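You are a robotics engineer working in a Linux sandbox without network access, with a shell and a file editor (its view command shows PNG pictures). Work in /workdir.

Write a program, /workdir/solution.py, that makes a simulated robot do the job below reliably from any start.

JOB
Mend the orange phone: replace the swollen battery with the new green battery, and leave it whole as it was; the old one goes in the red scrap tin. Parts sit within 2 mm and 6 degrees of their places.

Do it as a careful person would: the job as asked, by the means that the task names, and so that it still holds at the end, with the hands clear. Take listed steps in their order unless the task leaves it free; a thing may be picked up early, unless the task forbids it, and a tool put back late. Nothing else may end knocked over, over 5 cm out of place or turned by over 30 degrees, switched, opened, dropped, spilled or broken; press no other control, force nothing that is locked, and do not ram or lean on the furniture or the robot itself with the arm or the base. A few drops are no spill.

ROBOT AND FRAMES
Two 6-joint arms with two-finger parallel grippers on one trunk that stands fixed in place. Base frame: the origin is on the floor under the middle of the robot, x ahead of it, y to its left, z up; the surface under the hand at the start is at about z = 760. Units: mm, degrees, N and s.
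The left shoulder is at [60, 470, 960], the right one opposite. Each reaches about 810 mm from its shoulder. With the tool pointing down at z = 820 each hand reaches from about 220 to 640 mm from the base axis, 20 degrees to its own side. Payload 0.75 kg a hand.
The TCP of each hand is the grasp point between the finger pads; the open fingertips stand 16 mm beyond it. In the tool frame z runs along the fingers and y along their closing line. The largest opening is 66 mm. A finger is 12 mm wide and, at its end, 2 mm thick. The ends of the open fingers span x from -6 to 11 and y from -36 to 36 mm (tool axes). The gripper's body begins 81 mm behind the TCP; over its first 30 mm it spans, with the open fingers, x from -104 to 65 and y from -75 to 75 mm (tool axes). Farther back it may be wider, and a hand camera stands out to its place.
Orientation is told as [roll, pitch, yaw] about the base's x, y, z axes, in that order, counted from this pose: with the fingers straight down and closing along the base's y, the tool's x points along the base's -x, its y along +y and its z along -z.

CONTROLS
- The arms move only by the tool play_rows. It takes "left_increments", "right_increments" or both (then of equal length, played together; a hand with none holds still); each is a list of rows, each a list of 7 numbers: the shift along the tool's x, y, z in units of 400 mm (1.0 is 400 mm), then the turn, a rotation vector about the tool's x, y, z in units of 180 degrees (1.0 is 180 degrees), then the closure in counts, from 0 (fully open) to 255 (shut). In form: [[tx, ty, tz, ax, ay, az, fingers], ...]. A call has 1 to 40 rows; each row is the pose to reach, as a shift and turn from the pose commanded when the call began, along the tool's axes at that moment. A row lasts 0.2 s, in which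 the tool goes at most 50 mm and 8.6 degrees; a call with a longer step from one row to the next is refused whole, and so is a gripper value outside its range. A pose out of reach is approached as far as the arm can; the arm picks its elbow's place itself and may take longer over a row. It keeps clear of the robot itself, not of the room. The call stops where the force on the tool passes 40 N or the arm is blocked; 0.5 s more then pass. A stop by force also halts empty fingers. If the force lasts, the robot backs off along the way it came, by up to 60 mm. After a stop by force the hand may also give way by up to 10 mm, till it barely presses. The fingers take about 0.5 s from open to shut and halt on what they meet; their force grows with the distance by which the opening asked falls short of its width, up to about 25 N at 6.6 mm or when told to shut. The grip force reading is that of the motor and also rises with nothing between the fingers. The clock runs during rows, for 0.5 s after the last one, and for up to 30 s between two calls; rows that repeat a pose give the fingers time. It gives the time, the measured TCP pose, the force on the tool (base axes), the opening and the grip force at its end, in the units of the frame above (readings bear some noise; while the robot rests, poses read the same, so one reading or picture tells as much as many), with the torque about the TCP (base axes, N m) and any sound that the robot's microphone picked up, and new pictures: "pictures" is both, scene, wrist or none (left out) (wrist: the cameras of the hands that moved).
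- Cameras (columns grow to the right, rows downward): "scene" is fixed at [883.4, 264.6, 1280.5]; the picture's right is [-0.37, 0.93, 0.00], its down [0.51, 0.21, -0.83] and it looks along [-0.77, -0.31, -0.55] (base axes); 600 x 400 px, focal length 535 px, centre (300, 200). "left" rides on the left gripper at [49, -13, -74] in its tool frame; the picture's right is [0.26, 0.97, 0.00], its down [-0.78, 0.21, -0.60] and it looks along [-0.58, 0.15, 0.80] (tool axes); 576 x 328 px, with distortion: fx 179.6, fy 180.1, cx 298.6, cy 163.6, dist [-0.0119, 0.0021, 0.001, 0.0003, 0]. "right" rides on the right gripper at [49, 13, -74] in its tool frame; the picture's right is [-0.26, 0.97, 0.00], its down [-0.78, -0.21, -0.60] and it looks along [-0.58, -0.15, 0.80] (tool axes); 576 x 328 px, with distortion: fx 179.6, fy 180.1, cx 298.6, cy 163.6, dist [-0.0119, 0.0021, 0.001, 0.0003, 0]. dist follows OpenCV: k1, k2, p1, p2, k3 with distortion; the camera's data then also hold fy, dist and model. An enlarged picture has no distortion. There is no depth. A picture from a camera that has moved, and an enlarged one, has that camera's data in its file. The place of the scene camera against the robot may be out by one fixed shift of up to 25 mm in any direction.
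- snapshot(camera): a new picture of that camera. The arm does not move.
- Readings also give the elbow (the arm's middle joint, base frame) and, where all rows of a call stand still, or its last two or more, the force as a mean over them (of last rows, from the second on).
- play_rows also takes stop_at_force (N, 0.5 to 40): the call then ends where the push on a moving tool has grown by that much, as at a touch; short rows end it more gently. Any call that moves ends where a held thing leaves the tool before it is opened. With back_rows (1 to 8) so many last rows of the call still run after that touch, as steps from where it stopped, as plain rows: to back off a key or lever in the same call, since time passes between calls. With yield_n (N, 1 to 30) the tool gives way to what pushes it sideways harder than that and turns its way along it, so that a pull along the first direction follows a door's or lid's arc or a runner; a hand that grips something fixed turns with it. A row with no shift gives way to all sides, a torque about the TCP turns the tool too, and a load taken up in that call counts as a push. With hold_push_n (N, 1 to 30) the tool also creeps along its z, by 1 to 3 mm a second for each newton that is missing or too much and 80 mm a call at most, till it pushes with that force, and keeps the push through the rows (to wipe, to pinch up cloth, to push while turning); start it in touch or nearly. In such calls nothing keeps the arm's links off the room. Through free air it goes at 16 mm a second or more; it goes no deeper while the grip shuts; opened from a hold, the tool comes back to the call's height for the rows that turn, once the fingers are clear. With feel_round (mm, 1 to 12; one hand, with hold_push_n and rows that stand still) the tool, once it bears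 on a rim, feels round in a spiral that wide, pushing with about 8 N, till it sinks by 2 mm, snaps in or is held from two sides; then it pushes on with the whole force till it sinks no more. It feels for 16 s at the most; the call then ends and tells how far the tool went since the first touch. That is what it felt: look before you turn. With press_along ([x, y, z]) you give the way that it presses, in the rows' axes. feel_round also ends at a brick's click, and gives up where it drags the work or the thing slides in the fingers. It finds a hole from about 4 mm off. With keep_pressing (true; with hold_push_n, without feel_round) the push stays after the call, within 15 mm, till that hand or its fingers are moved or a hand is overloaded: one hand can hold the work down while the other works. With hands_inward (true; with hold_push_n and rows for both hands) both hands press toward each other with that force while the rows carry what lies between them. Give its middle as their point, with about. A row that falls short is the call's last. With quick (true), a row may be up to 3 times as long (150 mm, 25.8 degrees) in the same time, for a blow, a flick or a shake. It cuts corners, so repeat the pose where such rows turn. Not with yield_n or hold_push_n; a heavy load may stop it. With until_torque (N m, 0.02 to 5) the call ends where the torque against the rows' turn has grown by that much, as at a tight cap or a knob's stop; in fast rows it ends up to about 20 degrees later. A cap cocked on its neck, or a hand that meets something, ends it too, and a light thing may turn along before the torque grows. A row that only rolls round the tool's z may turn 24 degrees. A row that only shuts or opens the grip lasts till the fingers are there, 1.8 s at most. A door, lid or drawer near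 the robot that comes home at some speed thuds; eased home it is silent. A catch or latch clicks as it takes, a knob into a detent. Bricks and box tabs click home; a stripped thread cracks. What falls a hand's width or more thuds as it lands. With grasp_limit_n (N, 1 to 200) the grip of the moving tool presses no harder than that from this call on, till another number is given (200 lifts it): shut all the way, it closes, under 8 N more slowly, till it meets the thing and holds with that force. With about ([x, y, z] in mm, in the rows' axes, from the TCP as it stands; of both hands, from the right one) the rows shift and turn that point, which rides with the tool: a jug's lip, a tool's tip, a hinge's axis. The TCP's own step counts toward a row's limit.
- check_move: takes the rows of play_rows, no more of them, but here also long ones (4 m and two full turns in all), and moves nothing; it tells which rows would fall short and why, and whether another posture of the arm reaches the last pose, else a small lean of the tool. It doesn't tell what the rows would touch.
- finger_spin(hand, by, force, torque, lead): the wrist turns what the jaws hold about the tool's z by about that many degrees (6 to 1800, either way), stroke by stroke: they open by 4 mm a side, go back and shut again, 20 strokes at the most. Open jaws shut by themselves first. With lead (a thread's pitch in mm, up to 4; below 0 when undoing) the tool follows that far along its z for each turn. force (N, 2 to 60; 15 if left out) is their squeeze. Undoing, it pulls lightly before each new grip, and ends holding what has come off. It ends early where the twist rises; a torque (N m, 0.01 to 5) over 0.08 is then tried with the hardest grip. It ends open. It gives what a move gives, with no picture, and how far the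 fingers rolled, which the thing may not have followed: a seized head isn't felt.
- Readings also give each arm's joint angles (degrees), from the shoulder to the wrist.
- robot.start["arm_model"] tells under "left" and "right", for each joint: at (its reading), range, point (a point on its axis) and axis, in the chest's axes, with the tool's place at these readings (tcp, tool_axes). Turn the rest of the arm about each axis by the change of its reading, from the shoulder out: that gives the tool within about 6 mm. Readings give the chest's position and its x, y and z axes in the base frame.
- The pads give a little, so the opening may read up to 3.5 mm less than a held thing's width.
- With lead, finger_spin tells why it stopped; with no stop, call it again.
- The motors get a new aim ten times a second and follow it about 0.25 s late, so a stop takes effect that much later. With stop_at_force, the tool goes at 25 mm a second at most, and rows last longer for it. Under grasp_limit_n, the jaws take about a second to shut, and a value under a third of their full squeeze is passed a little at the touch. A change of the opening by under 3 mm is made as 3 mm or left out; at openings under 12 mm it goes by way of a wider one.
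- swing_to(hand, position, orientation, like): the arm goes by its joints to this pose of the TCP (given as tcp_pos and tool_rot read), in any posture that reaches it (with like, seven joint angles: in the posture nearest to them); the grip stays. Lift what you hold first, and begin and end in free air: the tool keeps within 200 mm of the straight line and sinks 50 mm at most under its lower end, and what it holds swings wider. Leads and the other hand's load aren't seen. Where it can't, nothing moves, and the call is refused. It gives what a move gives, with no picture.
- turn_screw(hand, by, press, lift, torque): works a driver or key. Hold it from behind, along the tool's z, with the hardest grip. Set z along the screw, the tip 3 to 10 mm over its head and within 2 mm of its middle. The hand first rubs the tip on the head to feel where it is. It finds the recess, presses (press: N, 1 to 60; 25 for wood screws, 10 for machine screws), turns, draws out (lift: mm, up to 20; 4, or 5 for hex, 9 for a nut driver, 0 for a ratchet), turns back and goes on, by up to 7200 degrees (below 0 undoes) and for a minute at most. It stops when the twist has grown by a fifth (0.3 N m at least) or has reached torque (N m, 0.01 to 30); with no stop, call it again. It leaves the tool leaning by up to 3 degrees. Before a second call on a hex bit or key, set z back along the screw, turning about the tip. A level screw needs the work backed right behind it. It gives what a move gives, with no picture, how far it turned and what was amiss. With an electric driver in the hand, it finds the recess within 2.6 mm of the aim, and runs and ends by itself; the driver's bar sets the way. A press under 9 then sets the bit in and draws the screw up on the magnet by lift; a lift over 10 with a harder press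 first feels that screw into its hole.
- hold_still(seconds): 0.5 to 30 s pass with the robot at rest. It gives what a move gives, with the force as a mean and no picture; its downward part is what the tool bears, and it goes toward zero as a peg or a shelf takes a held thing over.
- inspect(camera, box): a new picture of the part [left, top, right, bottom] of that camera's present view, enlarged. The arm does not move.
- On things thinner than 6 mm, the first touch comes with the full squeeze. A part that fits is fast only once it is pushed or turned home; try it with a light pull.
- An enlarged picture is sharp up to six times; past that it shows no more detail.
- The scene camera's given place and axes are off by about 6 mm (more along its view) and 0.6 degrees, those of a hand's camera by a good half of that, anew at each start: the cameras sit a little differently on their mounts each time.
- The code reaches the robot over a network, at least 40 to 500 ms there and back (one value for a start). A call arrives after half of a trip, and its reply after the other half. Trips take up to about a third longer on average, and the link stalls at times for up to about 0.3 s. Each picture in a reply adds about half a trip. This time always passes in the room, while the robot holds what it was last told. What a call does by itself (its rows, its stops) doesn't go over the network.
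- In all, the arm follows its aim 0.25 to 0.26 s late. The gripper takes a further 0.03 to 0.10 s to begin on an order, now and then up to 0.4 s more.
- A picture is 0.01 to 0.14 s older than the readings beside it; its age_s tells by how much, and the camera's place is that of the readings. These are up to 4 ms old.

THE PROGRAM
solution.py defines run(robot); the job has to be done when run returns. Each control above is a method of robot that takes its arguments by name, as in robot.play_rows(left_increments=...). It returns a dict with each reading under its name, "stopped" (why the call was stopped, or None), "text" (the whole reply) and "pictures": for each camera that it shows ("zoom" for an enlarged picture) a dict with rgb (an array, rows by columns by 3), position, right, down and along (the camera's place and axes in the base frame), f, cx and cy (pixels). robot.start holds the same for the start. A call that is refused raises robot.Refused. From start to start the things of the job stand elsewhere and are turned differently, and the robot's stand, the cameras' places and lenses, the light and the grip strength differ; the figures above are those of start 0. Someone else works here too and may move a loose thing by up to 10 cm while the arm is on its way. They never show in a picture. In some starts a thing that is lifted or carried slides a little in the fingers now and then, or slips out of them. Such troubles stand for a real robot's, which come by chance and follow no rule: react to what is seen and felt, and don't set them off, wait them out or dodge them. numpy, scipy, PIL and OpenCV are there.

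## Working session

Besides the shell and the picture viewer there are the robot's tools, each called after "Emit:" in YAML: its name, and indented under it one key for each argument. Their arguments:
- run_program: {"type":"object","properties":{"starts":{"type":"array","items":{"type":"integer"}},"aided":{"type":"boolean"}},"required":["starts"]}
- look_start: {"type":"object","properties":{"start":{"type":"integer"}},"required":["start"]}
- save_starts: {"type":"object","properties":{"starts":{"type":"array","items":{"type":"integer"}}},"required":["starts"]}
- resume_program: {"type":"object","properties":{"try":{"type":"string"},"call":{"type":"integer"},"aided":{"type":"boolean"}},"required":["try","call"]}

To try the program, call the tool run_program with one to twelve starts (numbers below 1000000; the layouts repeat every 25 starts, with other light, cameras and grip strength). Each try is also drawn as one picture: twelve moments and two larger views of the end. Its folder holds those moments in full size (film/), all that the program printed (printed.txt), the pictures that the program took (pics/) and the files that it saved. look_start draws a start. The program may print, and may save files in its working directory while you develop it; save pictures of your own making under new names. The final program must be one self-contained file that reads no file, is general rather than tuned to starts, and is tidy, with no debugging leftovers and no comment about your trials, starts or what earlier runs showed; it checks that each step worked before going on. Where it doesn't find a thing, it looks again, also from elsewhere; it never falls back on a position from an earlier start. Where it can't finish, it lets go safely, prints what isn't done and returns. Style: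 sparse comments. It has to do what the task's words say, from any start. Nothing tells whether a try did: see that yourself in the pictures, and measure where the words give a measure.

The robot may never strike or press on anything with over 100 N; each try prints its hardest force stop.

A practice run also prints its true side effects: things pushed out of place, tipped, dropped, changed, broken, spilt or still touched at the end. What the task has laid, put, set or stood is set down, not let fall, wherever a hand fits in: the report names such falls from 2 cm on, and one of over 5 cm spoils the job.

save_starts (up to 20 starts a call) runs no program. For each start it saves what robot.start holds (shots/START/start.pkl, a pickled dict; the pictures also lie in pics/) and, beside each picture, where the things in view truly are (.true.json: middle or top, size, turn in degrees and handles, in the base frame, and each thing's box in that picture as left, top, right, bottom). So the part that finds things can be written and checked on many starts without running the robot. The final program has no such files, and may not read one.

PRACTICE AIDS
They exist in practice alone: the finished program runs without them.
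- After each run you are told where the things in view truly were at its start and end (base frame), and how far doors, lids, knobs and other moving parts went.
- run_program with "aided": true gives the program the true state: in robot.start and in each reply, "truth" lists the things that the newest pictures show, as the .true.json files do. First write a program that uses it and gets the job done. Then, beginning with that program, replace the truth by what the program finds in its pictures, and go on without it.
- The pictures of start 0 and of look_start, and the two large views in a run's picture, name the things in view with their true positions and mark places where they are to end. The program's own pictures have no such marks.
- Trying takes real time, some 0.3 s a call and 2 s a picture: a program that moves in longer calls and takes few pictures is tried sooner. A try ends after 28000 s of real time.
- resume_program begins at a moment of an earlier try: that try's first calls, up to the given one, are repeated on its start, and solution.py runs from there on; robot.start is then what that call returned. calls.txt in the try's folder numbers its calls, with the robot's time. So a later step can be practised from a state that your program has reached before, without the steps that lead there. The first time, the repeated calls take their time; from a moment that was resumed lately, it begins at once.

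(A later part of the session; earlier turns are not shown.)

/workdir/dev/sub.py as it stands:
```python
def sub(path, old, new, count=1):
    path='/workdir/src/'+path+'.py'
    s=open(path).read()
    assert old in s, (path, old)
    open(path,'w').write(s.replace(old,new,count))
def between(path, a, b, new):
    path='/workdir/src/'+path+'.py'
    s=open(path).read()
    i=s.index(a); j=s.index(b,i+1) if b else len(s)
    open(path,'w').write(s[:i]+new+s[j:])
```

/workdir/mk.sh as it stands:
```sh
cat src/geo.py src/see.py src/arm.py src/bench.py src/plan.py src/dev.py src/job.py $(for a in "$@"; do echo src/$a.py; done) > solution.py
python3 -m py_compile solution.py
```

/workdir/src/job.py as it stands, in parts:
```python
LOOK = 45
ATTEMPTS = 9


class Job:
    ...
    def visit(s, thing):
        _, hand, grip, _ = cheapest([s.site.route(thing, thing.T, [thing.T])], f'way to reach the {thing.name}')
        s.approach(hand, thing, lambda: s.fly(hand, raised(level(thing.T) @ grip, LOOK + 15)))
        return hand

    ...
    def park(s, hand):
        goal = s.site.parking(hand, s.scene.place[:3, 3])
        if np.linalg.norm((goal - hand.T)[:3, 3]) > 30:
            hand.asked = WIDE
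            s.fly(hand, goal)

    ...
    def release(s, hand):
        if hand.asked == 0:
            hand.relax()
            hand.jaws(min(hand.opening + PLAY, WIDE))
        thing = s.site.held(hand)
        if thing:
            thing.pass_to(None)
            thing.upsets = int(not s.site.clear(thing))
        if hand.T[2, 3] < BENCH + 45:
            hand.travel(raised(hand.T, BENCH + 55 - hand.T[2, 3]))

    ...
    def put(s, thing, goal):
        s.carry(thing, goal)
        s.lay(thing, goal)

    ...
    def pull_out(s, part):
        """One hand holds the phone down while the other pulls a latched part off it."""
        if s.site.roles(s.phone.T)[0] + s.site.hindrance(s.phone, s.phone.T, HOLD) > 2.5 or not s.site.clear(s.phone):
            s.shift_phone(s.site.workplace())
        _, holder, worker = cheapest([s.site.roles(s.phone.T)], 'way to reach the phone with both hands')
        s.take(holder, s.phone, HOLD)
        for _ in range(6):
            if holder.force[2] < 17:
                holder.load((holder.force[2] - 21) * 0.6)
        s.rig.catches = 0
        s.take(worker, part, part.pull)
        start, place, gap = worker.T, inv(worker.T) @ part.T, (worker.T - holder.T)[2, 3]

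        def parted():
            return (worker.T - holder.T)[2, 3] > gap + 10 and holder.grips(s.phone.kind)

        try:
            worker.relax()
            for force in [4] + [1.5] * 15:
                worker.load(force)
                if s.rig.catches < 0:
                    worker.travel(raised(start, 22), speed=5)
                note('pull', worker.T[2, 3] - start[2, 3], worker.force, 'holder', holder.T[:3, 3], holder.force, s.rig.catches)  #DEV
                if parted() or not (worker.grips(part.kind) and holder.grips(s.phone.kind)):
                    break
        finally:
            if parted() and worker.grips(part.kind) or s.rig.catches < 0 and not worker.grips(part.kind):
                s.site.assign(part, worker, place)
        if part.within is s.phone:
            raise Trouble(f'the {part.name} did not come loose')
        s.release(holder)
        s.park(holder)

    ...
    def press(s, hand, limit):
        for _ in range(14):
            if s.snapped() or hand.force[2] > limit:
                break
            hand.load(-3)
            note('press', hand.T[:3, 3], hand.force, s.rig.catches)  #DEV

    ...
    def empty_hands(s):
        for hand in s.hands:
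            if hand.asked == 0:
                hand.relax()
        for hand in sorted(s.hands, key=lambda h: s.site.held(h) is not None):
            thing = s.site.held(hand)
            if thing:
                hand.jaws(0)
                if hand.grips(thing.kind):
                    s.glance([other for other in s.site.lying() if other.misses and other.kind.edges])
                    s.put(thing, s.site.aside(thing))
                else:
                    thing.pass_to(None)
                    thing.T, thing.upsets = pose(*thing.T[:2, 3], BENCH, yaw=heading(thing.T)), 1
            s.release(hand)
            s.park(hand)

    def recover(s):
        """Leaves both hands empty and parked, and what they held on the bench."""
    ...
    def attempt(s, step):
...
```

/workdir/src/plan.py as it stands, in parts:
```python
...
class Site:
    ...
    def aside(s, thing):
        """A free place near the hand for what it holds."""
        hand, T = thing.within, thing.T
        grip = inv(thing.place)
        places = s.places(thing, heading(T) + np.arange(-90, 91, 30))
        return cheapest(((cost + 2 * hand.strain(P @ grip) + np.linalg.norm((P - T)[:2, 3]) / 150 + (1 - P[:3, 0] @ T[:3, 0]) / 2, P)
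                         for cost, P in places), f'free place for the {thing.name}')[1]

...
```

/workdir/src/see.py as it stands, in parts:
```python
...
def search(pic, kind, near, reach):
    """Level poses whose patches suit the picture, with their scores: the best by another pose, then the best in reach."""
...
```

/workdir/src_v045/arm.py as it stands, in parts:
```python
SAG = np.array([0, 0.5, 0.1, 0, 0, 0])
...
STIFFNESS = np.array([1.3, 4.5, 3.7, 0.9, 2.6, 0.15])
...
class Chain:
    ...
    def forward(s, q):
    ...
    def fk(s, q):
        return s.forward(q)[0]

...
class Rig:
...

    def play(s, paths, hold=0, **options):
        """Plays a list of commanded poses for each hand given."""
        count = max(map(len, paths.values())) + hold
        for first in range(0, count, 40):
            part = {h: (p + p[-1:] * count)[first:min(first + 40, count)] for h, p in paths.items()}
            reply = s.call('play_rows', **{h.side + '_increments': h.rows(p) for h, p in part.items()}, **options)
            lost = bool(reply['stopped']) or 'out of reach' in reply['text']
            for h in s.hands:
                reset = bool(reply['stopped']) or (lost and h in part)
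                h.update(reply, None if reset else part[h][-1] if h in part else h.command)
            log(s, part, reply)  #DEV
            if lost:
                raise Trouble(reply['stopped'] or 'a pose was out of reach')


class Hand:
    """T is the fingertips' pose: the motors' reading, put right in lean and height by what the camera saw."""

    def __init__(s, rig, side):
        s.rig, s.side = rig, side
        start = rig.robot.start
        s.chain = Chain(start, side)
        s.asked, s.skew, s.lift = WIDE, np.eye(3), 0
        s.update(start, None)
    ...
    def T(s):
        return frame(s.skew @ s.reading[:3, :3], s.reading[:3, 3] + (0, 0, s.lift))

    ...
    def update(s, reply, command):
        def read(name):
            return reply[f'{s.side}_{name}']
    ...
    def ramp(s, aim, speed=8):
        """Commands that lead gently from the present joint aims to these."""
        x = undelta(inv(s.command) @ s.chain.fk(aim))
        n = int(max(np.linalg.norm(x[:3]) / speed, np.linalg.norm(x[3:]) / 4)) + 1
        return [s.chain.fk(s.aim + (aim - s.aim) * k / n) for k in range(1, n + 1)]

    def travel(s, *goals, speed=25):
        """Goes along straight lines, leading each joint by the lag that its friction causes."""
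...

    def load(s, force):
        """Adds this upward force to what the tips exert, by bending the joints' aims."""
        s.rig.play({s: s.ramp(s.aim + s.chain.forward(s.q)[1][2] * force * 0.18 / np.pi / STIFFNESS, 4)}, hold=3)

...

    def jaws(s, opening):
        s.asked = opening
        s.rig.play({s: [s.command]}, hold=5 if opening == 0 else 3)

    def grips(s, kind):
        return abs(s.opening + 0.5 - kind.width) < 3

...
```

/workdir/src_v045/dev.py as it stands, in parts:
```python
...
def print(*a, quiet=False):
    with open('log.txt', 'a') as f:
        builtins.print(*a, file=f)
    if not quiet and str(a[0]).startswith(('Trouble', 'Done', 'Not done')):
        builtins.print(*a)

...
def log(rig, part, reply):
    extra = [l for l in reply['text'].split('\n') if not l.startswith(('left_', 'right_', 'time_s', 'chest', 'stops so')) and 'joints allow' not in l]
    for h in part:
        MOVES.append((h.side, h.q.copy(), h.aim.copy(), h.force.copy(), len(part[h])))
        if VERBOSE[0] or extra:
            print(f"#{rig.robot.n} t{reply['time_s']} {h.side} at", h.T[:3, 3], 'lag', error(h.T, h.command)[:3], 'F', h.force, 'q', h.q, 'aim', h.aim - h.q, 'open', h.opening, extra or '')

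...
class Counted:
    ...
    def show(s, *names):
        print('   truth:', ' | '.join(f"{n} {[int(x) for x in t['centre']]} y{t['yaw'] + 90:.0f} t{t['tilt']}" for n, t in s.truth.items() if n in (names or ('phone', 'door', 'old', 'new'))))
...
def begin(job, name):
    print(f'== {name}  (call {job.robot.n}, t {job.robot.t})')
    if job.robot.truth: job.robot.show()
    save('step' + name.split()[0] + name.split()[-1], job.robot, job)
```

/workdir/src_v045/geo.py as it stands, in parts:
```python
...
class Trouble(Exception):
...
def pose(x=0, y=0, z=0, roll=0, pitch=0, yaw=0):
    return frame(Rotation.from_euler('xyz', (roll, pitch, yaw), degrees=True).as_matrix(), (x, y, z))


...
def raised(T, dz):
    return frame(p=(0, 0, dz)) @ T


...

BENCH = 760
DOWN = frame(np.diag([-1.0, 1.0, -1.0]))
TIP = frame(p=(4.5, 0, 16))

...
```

```bash
cd /workdir && cp -r src src_v046 && cat > /tmp/e.py <<'EOF'
exec(open('/workdir/dev/sub.py').read())
sub('arm', '''    def play(s, paths, hold=0, **options):''', '''    def play(s, paths, hold=0):''')
sub('arm', '''for h, p in part.items()}, **options)''', '''for h, p in part.items()})''')
sub('arm', '''                raise Trouble(reply['stopped'] or 'a pose was out of reach')
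''', '''                raise Trouble(reply['stopped'] or 'a pose was out of reach')

    def load(s, forces):
        """Adds a force to what each given hand exerts, by bending its joints' aims."""
        bends = {h: force @ h.chain.forward(h.q)[1][:3] * 0.18 / np.pi / STIFFNESS for h, force in forces.items()}
        s.play({h: h.ramp(h.aim + bend, 4) for h, bend in bends.items()}, hold=3)

    def relax(s, *hands):
        if hands:
            s.play({h: h.ramp(h.q - SAG, 6) for h in hands}, hold=1)
''')
between('arm', '''    def load(s, force):
        """Adds this upward''', '''    def jaws(s, opening):''', '')
sub('geo', '''BENCH = 760
''', '''BENCH = 760
UP = np.array([0, 0, 1.0])
''')
sub('job', '''        if hand.asked == 0:
            hand.relax()
            hand.jaws''', '''        if hand.asked == 0:
            s.rig.relax(hand)
            hand.jaws''')
sub('job', '''        hand.relax()
        hand.travel(raised(hand.T, 45))''', '''        s.rig.relax(hand)
        hand.travel(raised(hand.T, 45))''')
sub('job', '''        for hand in s.hands:
            if hand.asked == 0:
                hand.relax()
''', '''        s.rig.relax(*(hand for hand in s.hands if hand.asked == 0))
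''')
sub('job', '''holder.load((holder.force[2] - 21) * 0.6)''', '''s.rig.load({holder: UP * (holder.force[2] - 21) * 0.6})''')
sub('job', '''hand.load(-3)''', '''s.rig.load({hand: -3 * UP})''')
sub('job', '''            worker.relax()
            for force in [4] + [1.5] * 15:
                worker.load(force)
''', '''            s.rig.relax(worker)
            for up, down, apart in PULLS:
                apart = apart * s.phone.T[:3, 0]
                s.rig.load({worker: up * UP - apart, holder: apart - down * UP * (holder.force[2] < 30)})
''')
sub('job', '''                if parted() or not (worker.grips(part.kind) and holder.grips(s.phone.kind)):
                    break''', '''                if parted() or np.linalg.norm(worker.force) > 31 or not (worker.grips(part.kind) and holder.grips(s.phone.kind)):
                    break''')
sub('job', '''ATTEMPTS = 9
''', '''ATTEMPTS = 9
PULLS = [(4, 0, 0)] + [(1.5, 0, 0)] * 5 + [(1.5, 1.5, 0)] * 7 + [(1, 1.5, 1.5)] * 16
''')
sub('job', """'holder', holder.T[:3, 3], holder.force, s.rig.catches)  #DEV""", """np.linalg.norm(worker.force), 'at', worker.T[:3, 3], 'holder', holder.T[:3, 3], holder.force, s.rig.catches)  #DEV""")
EOF
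cat dev/sub.py; python3 /tmp/e.py && grep -n "relax\|\.load(" src/job.py src/arm.py && cat > src/x9.py <<'EOF'


def run(robot):
    robot = Counted(robot)
    job = Job(robot)
    for name, step in [('find the things', job.get_ready), ('take off the door', job.open_phone)]:
        begin(job, name)
        if not job.attempt(step):
            print('Not done')
            return
    job.park(job.visit(job.phone))
    robot.show()
    print('Done.')
EOF
sh mk.sh x9
```

```text
def sub(path, old, new, count=1):
    path='/workdir/src/'+path+'.py'
    s=open(path).read()
    assert old in s, (path, old)
    open(path,'w').write(s.replace(old,new,count))
def between(path, a, b, new):
    path='/workdir/src/'+path+'.py'
    s=open(path).read()
    i=s.index(a); j=s.index(b,i+1) if b else len(s)
    open(path,'w').write(s[:i]+new+s[j:])
src/job.py:159:            s.rig.relax(hand)
src/job.py:197:        s.rig.relax(hand)
src/job.py:244:                s.rig.load({holder: UP * (holder.force[2] - 21) * 0.6})
src/job.py:253:            s.rig.relax(worker)
src/job.py:256:                s.rig.load({worker: up * UP - apart, holder: apart - down * UP * (holder.force[2] < 30)})
src/job.py:309:            s.rig.load({hand: -3 * UP})
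src/job.py:363:        s.rig.relax(*(hand for hand in s.hands if hand.asked == 0))
src/arm.py:125:    def relax(s, *hands):
```

Emit:
run_program:
  starts: [112,109,103]
  aided: true

```text
start 112: the program ran to its end; ended at 166 s after 107 calls; force stops 0; side effects: none; picture: runs/047_start112/film.png
truly, at the start (base frame, mm): orange phone middle [419.0, 60.0, 767.0], turned -68.0 degrees; new green battery middle [393.0, -43.0, 779.0], turned -67.0 degrees; orange battery door middle [405.0, 54.0, 772.0], turned -68.0 degrees; red scrap tin top [410.0, 190.0, 764.0], turned 164.0 degrees; battery rest middle [393.0, -43.0, 768.0], turned -67.0 degrees; red scrap tin middle [410.0, 190.0, 771.0], turned 164.0 degrees; flat screwdriver middle [612.0, -74.0, 765.0], turned 4.0 degrees; star screwdriver middle [612.0, -102.0, 765.0], turned 1.0 degrees; cross-head screwdriver middle [612.0, -130.0, 765.0], turned -2.0 degrees; plastic pry tool middle [610.0, -35.0, 762.0], turned 2.0 degrees; cleaning brush middle [620.0, -195.0, 768.0], turned 0.0 degrees; scrap tray middle [610.0, 210.0, 775.0], turned -87.0 degrees; scrap circuit board middle [613.0, 155.0, 765.0], turned -87.0 degrees; scrap circuit board middle [610.0, 211.0, 765.0], turned -87.0 degrees; scrap circuit board middle [607.0, 267.0, 765.0], turned -87.0 degrees; small steel dish middle [650.0, -275.0, 774.0], turned -90.0 degrees
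truly, at the end (base frame, mm): orange phone middle [319.0, 65.0, 767.0], turned 177.0 degrees; new green battery middle [393.0, -43.0, 779.0], turned -67.0 degrees; orange battery door middle [421.0, 67.0, 762.0], turned -94.0 degrees; swollen battery middle [319.0, 75.0, 769.0], turned 177.0 degrees; red scrap tin top [410.0, 190.0, 764.0], turned 164.0 degrees; red scrap tin middle [410.0, 190.0, 771.0], turned 164.0 degrees; battery rest middle [393.0, -43.0, 768.0], turned -67.0 degrees; scrap tray middle [610.0, 210.0, 775.0], turned -87.0 degrees; scrap circuit board middle [610.0, 211.0, 765.0], turned -87.0 degrees; scrap circuit board middle [607.0, 267.0, 765.0], turned -87.0 degrees; cleaning brush middle [620.0, -195.0, 768.0], turned 0.0 degrees; scrap circuit board middle [613.0, 155.0, 765.0], turned -87.0 degrees; cross-head screwdriver middle [612.0, -130.0, 765.0], turned -2.0 degrees; black test lead plug middle [595.0, -474.0, 797.0], turned -90.0 degrees; star screwdriver middle [612.0, -102.0, 765.0], turned 1.0 degrees; small steel dish middle [650.0, -275.0, 774.0], turned -90.0 degrees
truly, parts that move: kitchen scale tare button slides from 0 (shut) to 2 (open) mm: -0 at the start, -0 to -0 on the way, -0 at the end
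Done.

start 109: the program ran to its end; ended at 161 s after 120 calls; force stops 0; side effects: none; picture: runs/047_start109/film.png
truly, at the start (base frame, mm): orange phone middle [381.0, 163.0, 767.0], turned -66.0 degrees; new green battery middle [343.0, 48.0, 779.0], turned -62.0 degrees; orange battery door middle [367.0, 157.0, 772.0], turned -66.0 degrees; red scrap tin top [400.0, 299.0, 764.0], turned -75.0 degrees; battery rest middle [343.0, 48.0, 768.0], turned -62.0 degrees; red scrap tin middle [400.0, 299.0, 771.0], turned -75.0 degrees; scrap circuit board middle [557.0, 317.0, 765.0], turned -87.0 degrees; scrap tray middle [560.0, 260.0, 775.0], turned -87.0 degrees; scrap circuit board middle [560.0, 261.0, 765.0], turned -87.0 degrees; flat screwdriver middle [562.0, -24.0, 765.0], turned 4.0 degrees; star screwdriver middle [562.0, -52.0, 765.0], turned 1.0 degrees; cross-head screwdriver middle [562.0, -80.0, 765.0], turned -2.0 degrees; plastic pry tool middle [560.0, 15.0, 762.0], turned 2.0 degrees; scrap circuit board middle [563.0, 205.0, 765.0], turned -87.0 degrees; cleaning brush middle [570.0, -145.0, 768.0], turned 0.0 degrees
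truly, at the end (base frame, mm): orange phone middle [324.0, -95.0, 767.0], turned -143.0 degrees; new green battery middle [343.0, 48.0, 779.0], turned -62.0 degrees; orange battery door middle [350.0, 161.0, 762.0], turned -83.0 degrees; swollen battery middle [318.0, -87.0, 769.0], turned -143.0 degrees; red scrap tin top [400.0, 299.0, 764.0], turned -75.0 degrees; red scrap tin middle [400.0, 299.0, 771.0], turned -75.0 degrees; battery rest middle [343.0, 48.0, 768.0], turned -62.0 degrees; scrap circuit board middle [557.0, 317.0, 765.0], turned -87.0 degrees; scrap tray middle [560.0, 260.0, 775.0], turned -87.0 degrees; scrap circuit board middle [560.0, 261.0, 765.0], turned -87.0 degrees; cleaning brush middle [570.0, -145.0, 768.0], turned 0.0 degrees; scrap circuit board middle [563.0, 205.0, 765.0], turned -87.0 degrees; cross-head screwdriver middle [562.0, -80.0, 765.0], turned -2.0 degrees; star screwdriver middle [562.0, -52.0, 765.0], turned 1.0 degrees; small steel dish middle [600.0, -225.0, 774.0], turned -90.0 degrees; flat screwdriver middle [562.0, -24.0, 765.0], turned 4.0 degrees
truly, parts that move: kitchen scale tare button slides from 0 (shut) to 2 (open) mm: -0 at the start, -0 to -0 on the way, -0 at the end; multimeter dial turns from 0 (shut) to 100 (open) degrees: 0 at the start, 0 to 0 on the way, 0 at the end
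Done.

start 103: the program ran to its end; ended at 168 s after 102 calls; force stops 0; side effects: none; picture: runs/047_start103/film.png
truly, at the start (base frame, mm): orange phone middle [378.0, -152.0, 767.0], turned -83.0 degrees; new green battery middle [411.0, -50.0, 779.0], turned -74.0 degrees; orange battery door middle [363.0, -154.0, 772.0], turned -83.0 degrees; red scrap tin top [451.0, 126.0, 764.0], turned -44.0 degrees; battery rest middle [411.0, -50.0, 768.0], turned -74.0 degrees; red scrap tin middle [451.0, 126.0, 771.0], turned -44.0 degrees; black test lead plug middle [645.0, -474.0, 797.0], turned -90.0 degrees; red test lead plug middle [645.0, -506.0, 797.0], turned -90.0 degrees; flat screwdriver middle [662.0, -74.0, 765.0], turned 4.0 degrees; cleaning brush middle [670.0, -195.0, 768.0], turned 0.0 degrees; plastic pry tool middle [660.0, -35.0, 762.0], turned 2.0 degrees; star screwdriver middle [662.0, -102.0, 765.0], turned 1.0 degrees; small steel dish middle [700.0, -275.0, 774.0], turned -90.0 degrees; black test lead middle [710.0, -382.0, 765.0]; multimeter dial middle [698.0, -490.0, 794.0], turned to 0.0 degrees (shut 0.0, open 100.0); scrap circuit board middle [663.0, 155.0, 765.0], turned -87.0 degrees
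truly, at the end (base frame, mm): orange phone middle [353.0, 58.0, 767.0], turned 179.0 degrees; new green battery middle [411.0, -50.0, 779.0], turned -74.0 degrees; orange battery door middle [401.0, 250.0, 762.0], turned 149.0 degrees; swollen battery middle [353.0, 68.0, 769.0], turned 179.0 degrees; red scrap tin top [451.0, 126.0, 764.0], turned -44.0 degrees; red scrap tin middle [451.0, 126.0, 771.0], turned -44.0 degrees; battery rest middle [411.0, -50.0, 768.0], turned -74.0 degrees; scrap circuit board middle [657.0, 267.0, 765.0], turned -87.0 degrees; cleaning brush middle [670.0, -195.0, 768.0], turned 0.0 degrees; scrap tray middle [660.0, 210.0, 775.0], turned -87.0 degrees; scrap circuit board middle [660.0, 211.0, 765.0], turned -87.0 degrees; cross-head screwdriver middle [662.0, -130.0, 765.0], turned -2.0 degrees; black test lead plug middle [645.0, -474.0, 797.0], turned -90.0 degrees; star screwdriver middle [662.0, -102.0, 765.0], turned 1.0 degrees; scrap circuit board middle [663.0, 155.0, 765.0], turned -87.0 degrees; red test lead plug middle [645.0, -506.0, 797.0], turned -90.0 degrees
truly, parts that move: multimeter dial turns from 0 (shut) to 100 (open) degrees: 0 at the start, 0 to 0 on the way, 0 at the end
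Done.
```

```bash
cd /workdir && for d in runs/047_*; do echo $d; grep -E "pull|Trouble|heard" $d/log.txt | cut -c1-200; done
```

```text
runs/047_start103
   pull 0.0 [ 0.6 -0.8 -7. ] 7.12 at [351. 63.7 769.4] holder [351.6 30.7 762.6] [ 1.5 1.5 23.4] 0
#78 t121.3 left at [351.5  63.1 771. ] lag [-4.4  5.2 -9.8] F [-1.5  2.6 -1.4] q [ 48.3  34.2  98.8  24.7  33.6 115.4] aim [ 0.2 -1.  -0.5 -0.5 -0.2  0.8] open 46.9 ['heard: pop']
#78 t121.3 right at [351.7  30.6 762.6] lag [16.3 16.4 32.6] F [ 2.   3.2 22. ] q [ 52.9  43.6  86.1  39.1  29.7 112.4] aim [ 0.2  2.4  1.9  0.4  0.4 -1.3] open 47.2 ['heard: pop']
   pull 27.44 [-0.2 -0.6 -2.6] 2.68 at [351.5 61.1 796.9] holder [351.6 30.6 762.6] [ 2.8 3.4 22.5] -1
runs/047_start109
#93 t117.0 left at [319.8 -93.1 772. ] lag [ -2.7   5.3 -20. ] F [-3.2  4.8 -0.1] q [  66.5   49.7   66.2   -5.    42.7 -161. ] aim [-0.2 -1.1 -0.1  0.7 -0.6 -0.3] open 47.1 ['heard: pop']
#93 t117.0 right at [ 344.6 -116.9  762.4] lag [ 4.2 12.2 16.9] F [-2.8 -0.7 19.5] q [35.8 37.4 99.3 43.3 51.7 59.5] aim [-0.2  1.9  0.4 -2.3 -0.6  0.4] open 47.3 ['heard: pop']
   pull 16.04 [ 0.4 -0.7 -2.9] 3.01 at [322.9 -90.4 787. ] holder [ 344.5 -116.8 762.4] [-2.8 -2.3 21.2] -1
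runs/047_start112
   pull 0.05 [-0.6 0.5 -5.1] 5.15 at [318. 73.3 769.7] holder [318.4 37.4 763.6] [-1.4 -3.4 19.2] 0
   pull 0.05 [ 0.1 -0.5 -2.3] 2.39 at [318. 73.3 769.7] holder [318.4 37.5 763.6] [-1.1 -1.3 17.3] 0
#82 t111.8 left at [318.5  72.8 771.7] lag [-4.9  6.5 -9.9] F [-2.1  3.  -1.5] q [ 50.1  31.3 104.2  26.8  33.5 118.3] aim [-0.  -1.1 -0.4  0.8 -0.5 -0.5] open 47.0 ['heard: pop']
#82 t111.8 right at [318.6  37.3 763.4] lag [10.1 12.  21.9] F [-1.5 -2.7 18.9] q [ 57.1  40.5  92.   40.9  23.4 118.4] aim [ 0.1  2.   1.1  0.1  0.2 -0.8] open 47.5 ['heard: pop']
   pull 26.96 [-0.7 -1.3 -2.9] 3.25 at [319.9 72. 796.7] holder [318.6 37.3 763.5] [-0.4 -1.4 17.4] -1
```

```bash
cd /workdir && cat > /tmp/pulls.py <<'EOF'
import glob,re,numpy as np
rows=[]
for d in sorted(glob.glob('/workdir/runs/04[0-9]_*')+glob.glob('/workdir/runs/03[89]_*')+glob.glob('/workdir/runs/05[0-9]_*')):
    try: L=open(d+'/log.txt').read().split('\n')
    except: continue
    step=None;tip=[];fs=[];popped_early=False
    def num(s): return [float(x) for x in re.findall(r'-?\d+\.?\d*(?:e[-+]?\d+)?',s)]
    def flush(res):
        global fs
        if fs and step and 'take off' in step:
            print(d[-12:].ljust(13), 'tip',np.array(last[-1]).round(1), 'holder', np.array(hold).round(1), 'n',len(fs),'maxF',round(max(fs),1),res)
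        fs=[]
    last=[];side={}
    for l in L:
        if l.startswith('=='): flush('');step=l
        m=re.search(r'(left|right) zoom phone at \[(.*?)\] tip \[(.*?)\]',l)
        if m and not fs:
            last.append(num(m[3]))
            if abs(num(m[3])[0]-30)<6: hold=num(m[3])[:3]
        m=re.search(r'pull (\S+) \[(.*?)\].* (-?\d+)$',l)
        if m:
            f=num(m[2]); fs.append(-f[2])
            if int(m[3])<0 or float(m[1])>10: flush('off')
        if l.startswith('Trouble') and fs: flush('FAIL')
EOF
python3 /tmp/pulls.py
```

```text
/042_start10  tip [  -7.8    0.    10.8    0.    21.4 -179.9] holder [30.4 -0.   2.8] n 1 maxF 1.4 off
/042_start11  tip [-8.400e+00 -0.000e+00  1.040e+01  1.000e-01  2.080e+01 -1.799e+02] holder [30.2 -0.   2.7] n 10 maxF 6.8 off
/042_start12  tip [-7.80e+00 -1.00e-01  1.06e+01  1.00e-01  2.10e+01 -1.80e+02] holder [29.7 -0.   2.8] n 5 maxF 3.7 off
/042_start13  tip [  -8.4   -0.     9.4    0.4   21.2 -179.9] holder [30.2  0.   4. ] n 1 maxF 2.7 off
/042_start14  tip [  -8.7   -0.     9.6    0.3   20.9 -179.9] holder [30.8  0.1  2.9] n 1 maxF 2.0 off
/042_start15  tip [-7.400e+00 -0.000e+00  9.900e+00  1.000e-01  2.130e+01 -1.798e+02] holder [28.7  0.   4.5] n 13 maxF 14.8 off
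s/042_start6  tip [  -8.5   -0.    10.2    0.    20.9 -179.9] holder [29.8 -0.   2.9] n 1 maxF 1.5 off
s/042_start7  tip [ -7.9  -0.    9.4  -0.   21.2 179.7] holder [29.9 -0.1  3.2] n 15 maxF 15.6 off
/043_start10  tip [ -8.6   0.    9.6   0.2  21.1 179.9] holder [29.1 -0.2  4. ] n 3 maxF 5.7 off
/043_start11  tip [-8.800e+00 -0.000e+00  9.200e+00  1.000e-01  2.100e+01 -1.798e+02] holder [29.5 -0.   2.7] n 11 maxF 13.8 off
/043_start15  tip [  -7.9    0.2   11.     0.    21.3 -180. ] holder [30.8 -0.4  3.1] n 8 maxF 2.2 off
/043_start17  tip [ -8.    0.    9.5  -0.2  21.3 180. ] holder [30.9  0.   2.8] n 2 maxF 1.6 off
/043_start18  tip [ -8.5  -0.    9.8   0.2  20.9 180. ] holder [30.4 -0.   2.9] n 4 maxF 10.3 off
/043_start19  tip [  -7.3    0.     9.7    0.3   20.9 -179.8] holder [30.   0.1  3.1] n 1 maxF 1.8 off
/043_start21  tip [-8.300e+00  1.000e-01  1.030e+01  2.000e-01  2.100e+01  1.799e+02] holder [29.4 -0.1  3.6] n 2 maxF 11.4 off
/043_start22  tip [  -7.9    0.    11.3   -0.    21.1 -179.9] holder [29.4  0.   3.4] n 4 maxF 4.3 off
/043_start24  tip [  -7.9   -0.     9.9    0.2   21.1 -179.7] holder [29.9  0.   3.9] n 4 maxF 11.9 off
/044_start24  tip [ -7.2  -0.    9.7   0.   21.1 179.9] holder [29.7  0.   3.2] n 5 maxF 6.7 off
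s/044_start3  tip [  -8.3    0.     9.6    0.2   20.9 -179.9] holder [29.8 -0.   2.8] n 7 maxF 11.7 off
045_start100  tip [  -7.9   -0.    10.2    0.2   21.2 -180. ] holder [29.8  0.   3. ] n 7 maxF 12.1 off
045_start101  tip [  -8.4   -0.     9.6    0.2   20.8 -180. ] holder [29.4 -0.   3.2] n 3 maxF 2.8 off
045_start102  tip [-7.900e+00  0.000e+00  1.070e+01  1.000e-01  2.120e+01 -1.799e+02] holder [30.1  0.   3.1] n 1 maxF 2.4 off
045_start103  tip [ -8.1  -0.2  10.2  -0.3  21.4 179.8] holder [29.5  0.3  4.7] n 10 maxF 15.8 off
045_start104  tip [-8.000e+00 -0.000e+00  1.130e+01 -1.000e-01  2.130e+01  1.799e+02] holder [29.6  0.   3.3] n 1 maxF 2.6 off
045_start105  tip [-7.80e+00 -1.00e-01  1.03e+01  1.00e-01  2.11e+01 -1.80e+02] holder [30.8 -0.5  3.1] n 6 maxF 12.0 off
045_start106  tip [ -7.5  -0.   10.8  -0.3  21.3 179.7] holder [29.3  0.1  3.8] n 13 maxF 15.6 off
045_start107  tip [ -8.    0.    9.8  -0.3  21.1 179.6] holder [29.8 -0.1  2.8] n 1 maxF 3.0 off
045_start108  tip [  -7.4   -0.    10.1    0.5   21.4 -180. ] holder [30.5  0.   3.1] n 1 maxF 3.6 off
045_start109  tip [ -8.1   0.2   9.2   0.2  20.9 179.9] holder [29.5 -0.6  4.2] n 14 maxF 14.9 off
046_start110  tip [  -8.2    0.    10.7    0.3   21.2 -179.9] holder [30.3  0.   3. ] n 1 maxF 2.2 off
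046_start111  tip [  -7.9    0.     9.8    0.2   21.1 -179.8] holder [30.6 -0.1  2.8] n 1 maxF 1.9 off
046_start112  tip [-8.200e+00  1.000e-01  9.700e+00  0.000e+00  2.070e+01  1.799e+02] holder [29.  -0.4  4.3] n 16 maxF 17.2 FAIL
046_start112  tip [ -7.8   0.   10.3  -0.   21.  179.8] holder [29.4 -0.4  3.2] n 16 maxF 17.8 FAIL
046_start112  tip [-8.300e+00  1.000e-01  1.020e+01 -3.000e-01  2.070e+01  1.798e+02] holder [30.4 -0.4  3.2] n 16 maxF 16.4 FAIL
046_start112  tip [-8.000e+00  1.000e-01  1.090e+01 -2.000e-01  2.100e+01 -1.799e+02] holder [31.2 -0.4  3. ] n 16 maxF 14.2 FAIL
046_start112  tip [-7.800e+00  1.000e-01  1.030e+01 -2.000e-01  2.090e+01  1.797e+02] holder [30.6 -0.4  3.3] n 16 maxF 15.7 FAIL
046_start112  tip [ -8.3   0.    9.5  -0.2  20.6 179.8] holder [30.4 -0.4  3.2] n 16 maxF 16.2 FAIL
046_start112  tip [ -8.    0.   10.2  -0.5  20.3 179.4] holder [28.7 -0.4  3.4] n 16 maxF 18.1 FAIL
046_start113  tip [-9.200e+00  0.000e+00  9.600e+00  1.000e-01  2.100e+01 -1.799e+02] holder [28.5  0.   3.6] n 16 maxF 16.5 FAIL
046_start113  tip [-8.100e+00  2.000e-01  1.020e+01 -1.000e-01  2.110e+01 -1.796e+02] holder [30.9  0.1  4. ] n 7 maxF 2.8 off
046_start114  tip [-7.700e+00 -0.000e+00  1.040e+01  1.000e-01  2.100e+01 -1.799e+02] holder [30.8  0.1  3.1] n 2 maxF 8.2 off
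046_start116  tip [-8.500e+00 -1.000e-01  9.200e+00  1.000e-01  2.110e+01 -1.799e+02] holder [29.5  0.1  3.5] n 1 maxF 2.7 off
047_start103  tip [-8.000e+00 -0.000e+00  9.300e+00 -1.000e-01  2.100e+01 -1.797e+02] holder [30.3 -0.   2.7] n 2 maxF 7.0 off
047_start109  tip [-8.700e+00  0.000e+00  1.050e+01  1.000e-01  2.100e+01  1.799e+02] holder [29.5 -0.   3. ] n 1 maxF 2.9 off
047_start112  tip [  -8.1    0.     9.5   -0.2   20.8 -179.8] holder [29.4  0.   3.8] n 3 maxF 5.1 off
```

```bash
cd /workdir && sed -n 1,106p runs/046_start112/log.txt | grep -v "   pull" | cut -c1-210; sed -n 1,12p runs/047_start112/log.txt | cut -c1-200; cat src/xh.py | head -50
```

```text
== find the things  (call 0, t 0.0)
   truth: phone [419, 60, 767] y22 t0 | new [393, -43, 779] y23 t0 | door [405, 54, 772] y22 t0
CHECKPOINT stepfindthings 0
   left calibration [ 1.7 -1.4 4.5 -0.2 0.3 -0.2] 0.98
   right calibration [ 1.5 1.4 -2.7 0.1 0.1 -0.1] 0.84
   #11 left wide phone at [419.9 65.1 760.9 0.9 -0.4 24.4] tip [-13.9 -8.3 61.4 -0.9 0.3 -3.4] [[0.96, 0.91], [0.91, 0.91]]
   #12 left zoom phone at [419.8 65.3 760.5 2.1 -0.5 24.4] tip [-13.7 -7.2 62. -2.1 0.4 -3.4] 0.95
   left skew [-2.1 -0.4 -0. ] lift -0.04
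   shift [ 9.6 12.3 0. ]
== take off the door  (call 15, t 28.3)
   truth: phone [419, 60, 767] y22 t0 | new [393, -43, 779] y23 t0 | door [405, 54, 772] y22 t0
CHECKPOINT steptakedoor 15
   phone to [320. 70. 760. 0. 0. -90.]
   fetch phone left [0. 0. 2.5 0. 0. 0. ] 0.26
   #18 left wide phone at [420.9 62.6 760.8 -0.3 0. 24.4] tip [-2.2 0.6 44.5 0.7 0.3 -3.2] [[0.92, 0.9]]
   #19 left zoom phone at [420.9 62.5 760.6 -0.3 0. 24.3] tip [-2.2 0.6 44.8 0.8 0.3 -3.1] 0.95
   left skew [-1.9 -0.3 -0. ] lift -0.65
   left settled 1 [ 0.7 0.6 -2. ] [ 0.1 0. -0.2] F [ 1. -1.7 1.1]
   #22 left zoom phone at [420.7 62.1 760. 0. 0.1 24.2] tip [ 0.9 1.2 18. 0. -0.1 -0.1] 0.94
   left settled 9 [ 0.4 -0.1 -0.2] [-0.1 -0.1 -0. ] F [-0.4 0.2 -0.8]
   #32 left zoom phone at [420.3 62.4 759.6 0.1 0.1 24.3] tip [ 0.7 -0.5 2.7 -0.2 -0.1 -0.1] 0.95
   #34 left zoom phone at [420.4 62.1 759.7 0.1 0.1 24.3] tip [ 0.7 -0.1 2.7 -0.3 -0.1 -0.1] 0.93
DROPPED phone
Trouble: injected drop of the phone
   at call 39 [('left', array([352.3,  66. , 799.7]), 0.0, array([-0.7,  1.1, -0.1])), ('right', array([ 299.4, -279.7,  965.2]), 65.9, array([2.5, 2.1, 0.1]))]
   truth: phone [346, 60, 767] y-56 t0 | new [393, -43, 779] y23 t0 | door [338, 72, 772] y-56 t0
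   phone to [320. 70. 760. 0. 0. -90.]
   fetch phone left [ 0. 0. 3.4 0. 10. 0. ] 0.15
   #48 left wide phone at [349.7 64.3 761.1 0.4 -0.6 -53.4] tip [ 1.2 3.4 46.6 -0.4 10.7 0. ] [[0.95, 0.92]]
   #49 left zoom phone at [349.6 64.3 761.1 0.6 -0.3 -53.4] tip [ 0.9 3.6 46.6 -0.6 10.4 -0. ] 1.0
   left skew [-2. 0.4 -0. ] lift -1.83
   left settled 1 [-1.8 0.6 -2.7] [0.5 0. 0.1] F [ 2.7 -4.4 -1.4]
   #52 left zoom phone at [349.3 64.3 760.3 0.1 0. -53.4] tip [-1.9 0.4 17. 0.2 10.3 0.2] 1.0
   left settled 4 [-0.9 -0.4 -0.6] [ 0.2 0.1 -0.1] F [-1.1 0.1 -1.9]
   #57 left zoom phone at [349. 64.3 760. -0. 0. -53.5] tip [-0.6 -0.1 3.1 0.1 10.2 0. ] 0.99
   #59 left zoom phone at [349. 64.3 760. -0.1 0. -53.5] tip [-0.7 -0.1 3.1 0.2 10.2 0. ] 0.99
#60 t89.8 left at [350.5  63.5 801.7] lag [ 0.   0.  -1.8] F [-3.3  1.7  0.1] q [54.9 48.6 60.8 -1.1 82.2  1.9] aim [0. 0. 0. 0. 0. 0.] open 0.0 ['stopped in row 6 (left hand): the held thing left the tool; the
Trouble: stopped in row 6 (left hand): the held thing left the tool; the commanded pose is now the measured one
   at call 60 [('left', array([350.5,  63.5, 801.7]), 0.0, array([-3.3,  1.7,  0.1])), ('right', array([ 299.4, -279.8,  965.2]), 65.9, array([ 0.1, -0.2,  0. ]))]
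   truth: phone [350, 61, 767] y-55 t0 | new [393, -43, 779] y23 t0 | door [342, 73, 772] y-55 t0
   phone to [320. 70. 760. 0. 0. -90.]
   fetch phone left [ 0. 0. 3.4 0. -10. 0. ] 0.2
   #69 left wide phone at [351.4 65.1 757.6 -0.7 -0.4 -52.5] tip [ 2.6 -2.9 51.5 0.8 -9.7 -1.2] [[0.85, 0.86]]
   #70 left zoom phone at [350.9 65.2 758. -1.9 -0.1 -52.4] tip [ 2.6 -3.6 51.1 2. -10. -1.4] 0.96
   left skew [-0.8 -1. -0. ] lift 0.05
   left settled 1 [0.6 0.6 1.9] [-0.2 -0.1 0.3] F [-0.1 -1.1 0.3]
   #73 left zoom phone at [351.8 65.3 759.8 0.2 0.3 -52.6] tip [ 0. 1.5 22. -0.2 -10.5 0.4] 0.97
   left settled 5 [-0.1 0.3 -0.1] [-0.1 -0. -0.3] F [ 1.4 -0.1 -2.8]
   #79 left zoom phone at [351.6 65. 759.2 0.1 0.2 -52.5] tip [ -0.1 0.6 3.9 0. -10. -0.3] 0.96
   #81 left zoom phone at [352.1 65.4 759.3 0.1 0.3 -52.6] tip [ -0.2 -0.1 3.9 0.1 -10. -0.3] 0.89
   #84 left held phone at [319.4 68.8 799.3 0.4 -0.3 -90.2] tip [ 0. -0.2 3.9 -0. -10.2 -0.3] 0.95
   left lowered 6 [ 1.1 -1.2 11.9 -0.4 -0.3 0.2] F [-1.7 3. 7.2]
   #96 left wide phone at [321.5 70.2 759.1 -0.1 0.1 -89.7] tip [ 2.1 -0. 59.9 0.9 -11.2 -0.9] [[0.84, 0.82]]
   #97 left zoom phone at [321.4 70.2 759.1 -0.1 0.7 -89.6] tip [ 1.5 0.1 59.9 0.8 -11.7 -0.9] 0.92
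   left skew [-1.4 -1.1 0. ] lift 0.93
   #100 right wide phone at [321.6 67.2 763.8 -0. 0.6 -94.8] tip [28.9 2.3 40.8 -0.1 30.9 5.2] [[0.93, 0.9]]
   #101 right zoom phone at [321.4 67.3 763.8 -1. 0.5 -94.8] tip [29. 1.7 40.9 1.2 30.9 5.8] 1.0
   right skew [-0.6 -1. 0. ] lift -3.44
   right settled 0 [1. 2. 1.7] [-0.5 -0.1 0. ] F [0. 1.7 0.3]
   #103 right zoom phone at [322.5 66.6 760. 0.1 -0. -94.8] tip [30.7 1.6 21.7 0.1 31.6 0.1] 1.0
   right settled 10 [-0.7 0.9 0.5] [ 0.1 -0.3 0.1] F [ 1.5 2.1 -2.4]
   #114 right zoom phone at [322.7 66.1 759.8 0.1 -0.2 -94.8] tip [28.8 0.7 4.2 0.3 32.3 0.3] 1.0
   #116 right zoom phone at [322.9 66.6 759.8 0.2 -0.1 -93.8] tip [29. -0.4 4.3 0.2 32.3 -0.6] 0.93
   #121 left wide phone at [318. 64.7 760.3 -0.1 -1. -89.4] tip [ -8.5 4.5 56.7 -0.5 20.6 175.4] [[0.96, 0.91]]
   #122 left zoom phone at [317.9 64.5 760.3 -0.2 -0.4 -89.6] tip [ -9.3 4.4 56.7 -0.7 21.2 175.4] 0.99
   left skew [-1. -1.3 -0. ] lift 0.73
   left settled 1 [ 0.3 0.9 -2.1] [ 0.3 0.5 -0. ] F [-1.5 0. 0.7]
   #125 left zoom phone at [317.2 64.9 759.6 -0.1 -0. -89.8] tip [ -8.2 -0. 18.3 0.4 20.7 -179.6] 0.94
   left settled 2 [-0.6 -0.7 -0.4] [ 0.2 -0. 0.2] F [ 0.6 -0.5 1.3]
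   #128 left zoom phone at [318.3 63.7 759.9 -0.1 -0.2 -89.9] tip [ -8.6 -0.4 9.6 -0.1 20.6 -179.8] 0.97
   #130 left zoom phone at [317.8 63.7 760. -0.2 -0.3 -89.7] tip [ -8.2 0.1 9.7 0. 20.7 179.9] 0.95
Trouble: the door did not come loose
   at call 147 [('left', array([319.7,  70.2, 771.3]), 47.0, array([ -0.8,   3.9, -17.2])), ('right', array([320.6,  34.6, 764.2]), 47.5, array([ 0.3, -1.8, 22.7]))]
   truth: phone [320, 62, 768] y268 t1 | new [393, -43, 779] y23 t0 | door [321, 77, 773] y269 t1
   #160 right wide phone at [323. 63. 760. 0.3 0.4 -94.7] tip [30.2 -1.1 45.8 -0.3 30.8 4.9] [[0.93, 0.91]]
   #161 right zoom phone at [323. 63.2 760.1 0.8 0.1 -94.7] tip [30.7 -0.8 45.5 -0.8 31.2 4.6] 1.0
   right skew [-0.6 -0.2 0. ] lift -3.51
   right settled 0 [0.9 1.5 1.8] [-0.3 0. 0.1] F [0.4 1.3 0.9]
   #163 right zoom phone at [322.9 62.8 760.2 0. 0.1 -94.8] tip [30.6 1. 21.6 -0. 31.6 0.2] 1.0
   right settled 3 [-0.3 -0.1 -0.3] [ 0.3 0.1 -0.1] F [ 0.7 -0.4 3.2]
   #167 right zoom phone at [323.2 62.4 760.1 -0. 0.1 -94.9] tip [29.3 -0.3 3.2 -0.2 32.2 -0.2] 1.0
   #169 right zoom phone at [322.8 63.4 760. 0.1 0. -95.5] tip [29.4 -0.4 3.2 -0.4 32.3 0.1] 0.97
   #174 left wide phone at [319.8 63.4 759.9 -0.1 -0.5 -91.6] tip [ -6.3 2.7 56.7 -0.3 20.9 175.9] [[0.96, 0.9]]
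   #175 left zoom phone at [319.8 63.2 759.9 -0.2 -0.2 -91.6] tip [ -6.8 2.6 56.6 -0.4 21.2 175.9] 1.0
   left skew [-0.9 -1.5 -0. ] lift 0.85
   left settled 1 [-0.5 0.4 1.3] [-0.1 0.1 0.1] F [ 0.9 -0.3 1.6]
   #178 left zoom phone at [319.7 62.3 760.1 -0.1 0.2 -92. ] tip [ -8.7 -0.3 21.1 0. 21.3 -179.6] 0.95
   left settled 4 [-0.4 -0.3 0.1] [-0.2 0.1 -0.2] F [ 1.1 -0.9 -1.7]
   #183 left zoom phone at [319.5 62. 760.1 -0.1 0.1 -92. ] tip [ -7.8 0.4 10.4 0. 21.1 179.9] 0.94
   #185 left zoom phone at [319.7 62. 760.1 -0.1 0.1 -92. ] tip [ -7.8 0. 10.3 -0. 21. 179.8] 0.99
== find the things  (call 0, t 0.0)
   truth: phone [419, 60, 767] y22 t0 | new [393, -43, 779] y23 t0 | door [405, 54, 772] y22 t0
CHECKPOINT stepfindthings 0
   left calibration [ 1.7 -1.4 4.5 -0.2 0.2 -0.3] 1.0
   right calibration [ 1.5 1.4 -2.7 0.1 0.1 -0.1] 0.84
   #11 left wide phone at [419.9 65. 760.9 0.9 -0.2 24.5] tip [-14.1 -8. 61. -0.8 0.2 -3.2] [[0.96, 0.91], [0.91, 0.91]]
   #12 left zoom phone at [419.8 65.1 760.5 1.9 -0.4 24.4] tip [-13.8 -7.1 61.5 -1.8 0.4 -3.1] 0.95
   left skew [-1.9 -0.4 0. ] lift -0.18
   shift [ 9.6 12.4 0. ]
== take off the door  (call 15, t 28.3)
   truth: phone [419, 60, 767] y22 t0 | new [393, -43, 779] y23 t0 | door [405, 54, 772] y22 t0
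CHECKPOINT steptakedoor 15

def track(hand, shape, W, wide=False, tilt=20, pic=None):
    pic = pic or hand.picture(apply(W, SHAPES[shape](np.zeros(3))[0]), 22 if wide else 10)
    if wide:
        span = np.arange(-20, 20.1, 2)
        W = best_shift(pic, W, SHAPES[shape], lattice(span, span, (-8, 0, 8)), 5)
    W, share = fit(pic, W, SHAPES[shape], (12, 6, 3, 2), (50, 50, 50, tilt, tilt, 20))
    note(f'#{hand.rig.robot.n}', hand.side, shape, 'tip in thing', reltip(inv(W) @ hand.T), 'share', share)
    draw(pic, f'fit{hand.rig.robot.n:03d}_{shape}')
    hand.pic = pic
    return W

def reach_in(hand, shape, W, grip, top, opening=WIDE, look=50):
    hand.asked = opening
    hand.travel(raised(W @ grip, look))
    W = track(hand, shape, W, True)
    hand.travel(raised(W @ grip, top + 10 - grip[2, 3]))
    hand.settle(raised(W @ grip, top + 6 - grip[2, 3]), (2, 2, 3))
    W = track(hand, shape, W, tilt=1)
    hand.settle(W @ grip, (1, 1, 0.7))
    return track(hand, shape, W, tilt=0.5)


def pull(L, R):
    L.rig.heard = ''
    z0 = L.T[2, 3]
    L.relax()
    for k in range(14):
        L.load(np.array([0, 0, 1.5]) if k else np.array([0, 0, 5.0]))
        if 'pop' in L.rig.heard or L.T[2, 3] > z0 + 12: break
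    print('pulled', k, L.rig.heard)

def box(u0, u1, half, top, m=0.7):
    return lattice((u0 - m, u1 + m), (-half - m, half + m), (-m, top + m))

def both(hand, shape, G, body, W, wide=False, tilt=20):
    """G: the held thing in the hand."""
    P = np.vstack([apply(W, SHAPES['open'](np.zeros(3))[0]), apply(hand.T @ G, body)])
    pic = hand.picture(P, 16)
    H, share = fit(pic, hand.T @ G, SHAPES[shape], (8, 4, 3, 2), (20, 20, 20, 10, 10, 10))
    draw(pic, f'fit{hand.rig.robot.n:03d}_{shape}')
    pic.hide(apply(H, body))
    W = track(hand, 'open', W, wide, tilt, pic)
    note('held', shape, 'tip in it', reltip(inv(H) @ hand.T), share, 'in phone', rel(inv(W) @ H))
    return inv(hand.T) @ H, W
```

```bash
cd /workdir && cat > src/x10.py <<'EOF'


def run(robot):
    start = robot.start
    robot, job = load(robot, '046_start112', 'steptakedoor')
    robot.n = 130
    s = job
    L, R = s.hands
    L.skew, L.lift = pose(0, 0, 0, -1, -1.3, 0)[:3, :3], 0.73
    R.skew, R.lift = pose(0, 0, 0, -0.6, -1, 0)[:3, :3], -3.44
    for h in s.hands:
        h.update(start, None)
        h.asked = 0
    R.update(start, R.chain.fk(R.q - SAG - R.force @ R.chain.forward(R.q)[1][:3] * 0.18 / np.pi / STIFFNESS))
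    s.phone.T = pose(317.8, 63.7, 760, yaw=-89.7)
    s.home = pose(420, 62, 760, yaw=24)
    take = s.take
    s.take = lambda *a: None
    s.site.roles = lambda T: (0, R, L)
    s.site.hindrance = lambda *a: 0
    try:
        s.pull_out(s.door)
        s.put(s.door, s.site.aside(s.door))
    except Trouble as t:
        print('Trouble', t)
        s.recover()
    robot.show()
    print('Done.')
EOF
sh mk.sh x10
```

```text
(no output)
```

Emit:
resume_program:
  try: "046_start112"
  call: 130
  aided: true

```text
start 112: the program ran to its end; ended at 236 s after 32 calls; force stops 0; side effects: none; picture: runs/048_start112/film.png
truly, at the start (base frame, mm): orange phone middle [419.0, 60.0, 767.0], turned -68.0 degrees; new green battery middle [393.0, -43.0, 779.0], turned -67.0 degrees; orange battery door middle [405.0, 54.0, 772.0], turned -68.0 degrees; red scrap tin top [410.0, 190.0, 764.0], turned 164.0 degrees; battery rest middle [393.0, -43.0, 768.0], turned -67.0 degrees; red scrap tin middle [410.0, 190.0, 771.0], turned 164.0 degrees; flat screwdriver middle [612.0, -74.0, 765.0], turned 4.0 degrees; star screwdriver middle [612.0, -102.0, 765.0], turned 1.0 degrees; cross-head screwdriver middle [612.0, -130.0, 765.0], turned -2.0 degrees; plastic pry tool middle [610.0, -35.0, 762.0], turned 2.0 degrees; cleaning brush middle [620.0, -195.0, 768.0], turned 0.0 degrees; scrap tray middle [610.0, 210.0, 775.0], turned -87.0 degrees; scrap circuit board middle [613.0, 155.0, 765.0], turned -87.0 degrees; scrap circuit board middle [610.0, 211.0, 765.0], turned -87.0 degrees; scrap circuit board middle [607.0, 267.0, 765.0], turned -87.0 degrees; small steel dish middle [650.0, -275.0, 774.0], turned -90.0 degrees
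truly, at the end (base frame, mm): orange phone middle [370.0, 78.0, 767.0], turned 163.0 degrees; new green battery middle [393.0, -43.0, 779.0], turned -67.0 degrees; orange battery door middle [421.0, 67.0, 770.0], turned -92.0 degrees; swollen battery middle [373.0, 87.0, 769.0], turned 163.0 degrees; red scrap tin top [410.0, 190.0, 764.0], turned 164.0 degrees; battery rest middle [393.0, -43.0, 768.0], turned -67.0 degrees; red scrap tin middle [410.0, 190.0, 771.0], turned 164.0 degrees; scrap circuit board middle [613.0, 155.0, 765.0], turned -87.0 degrees; plastic pry tool middle [610.0, -35.0, 762.0], turned 2.0 degrees; scrap tray middle [610.0, 210.0, 775.0], turned -87.0 degrees; scrap circuit board middle [610.0, 211.0, 765.0], turned -87.0 degrees; star screwdriver middle [612.0, -102.0, 765.0], turned 1.0 degrees; cross-head screwdriver middle [612.0, -130.0, 765.0], turned -2.0 degrees; scrap circuit board middle [607.0, 267.0, 765.0], turned -87.0 degrees; cleaning brush middle [620.0, -195.0, 768.0], turned 0.0 degrees; kitchen scale tare button middle [764.0, 145.0, 779.0], slid to -0.0 (shut 0.0, open 2.0)
truly, parts that move: kitchen scale tare button slides from 0 (shut) to 2 (open) mm: -0 at the start, -0 to -0 on the way, -0 at the end
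Done.
```

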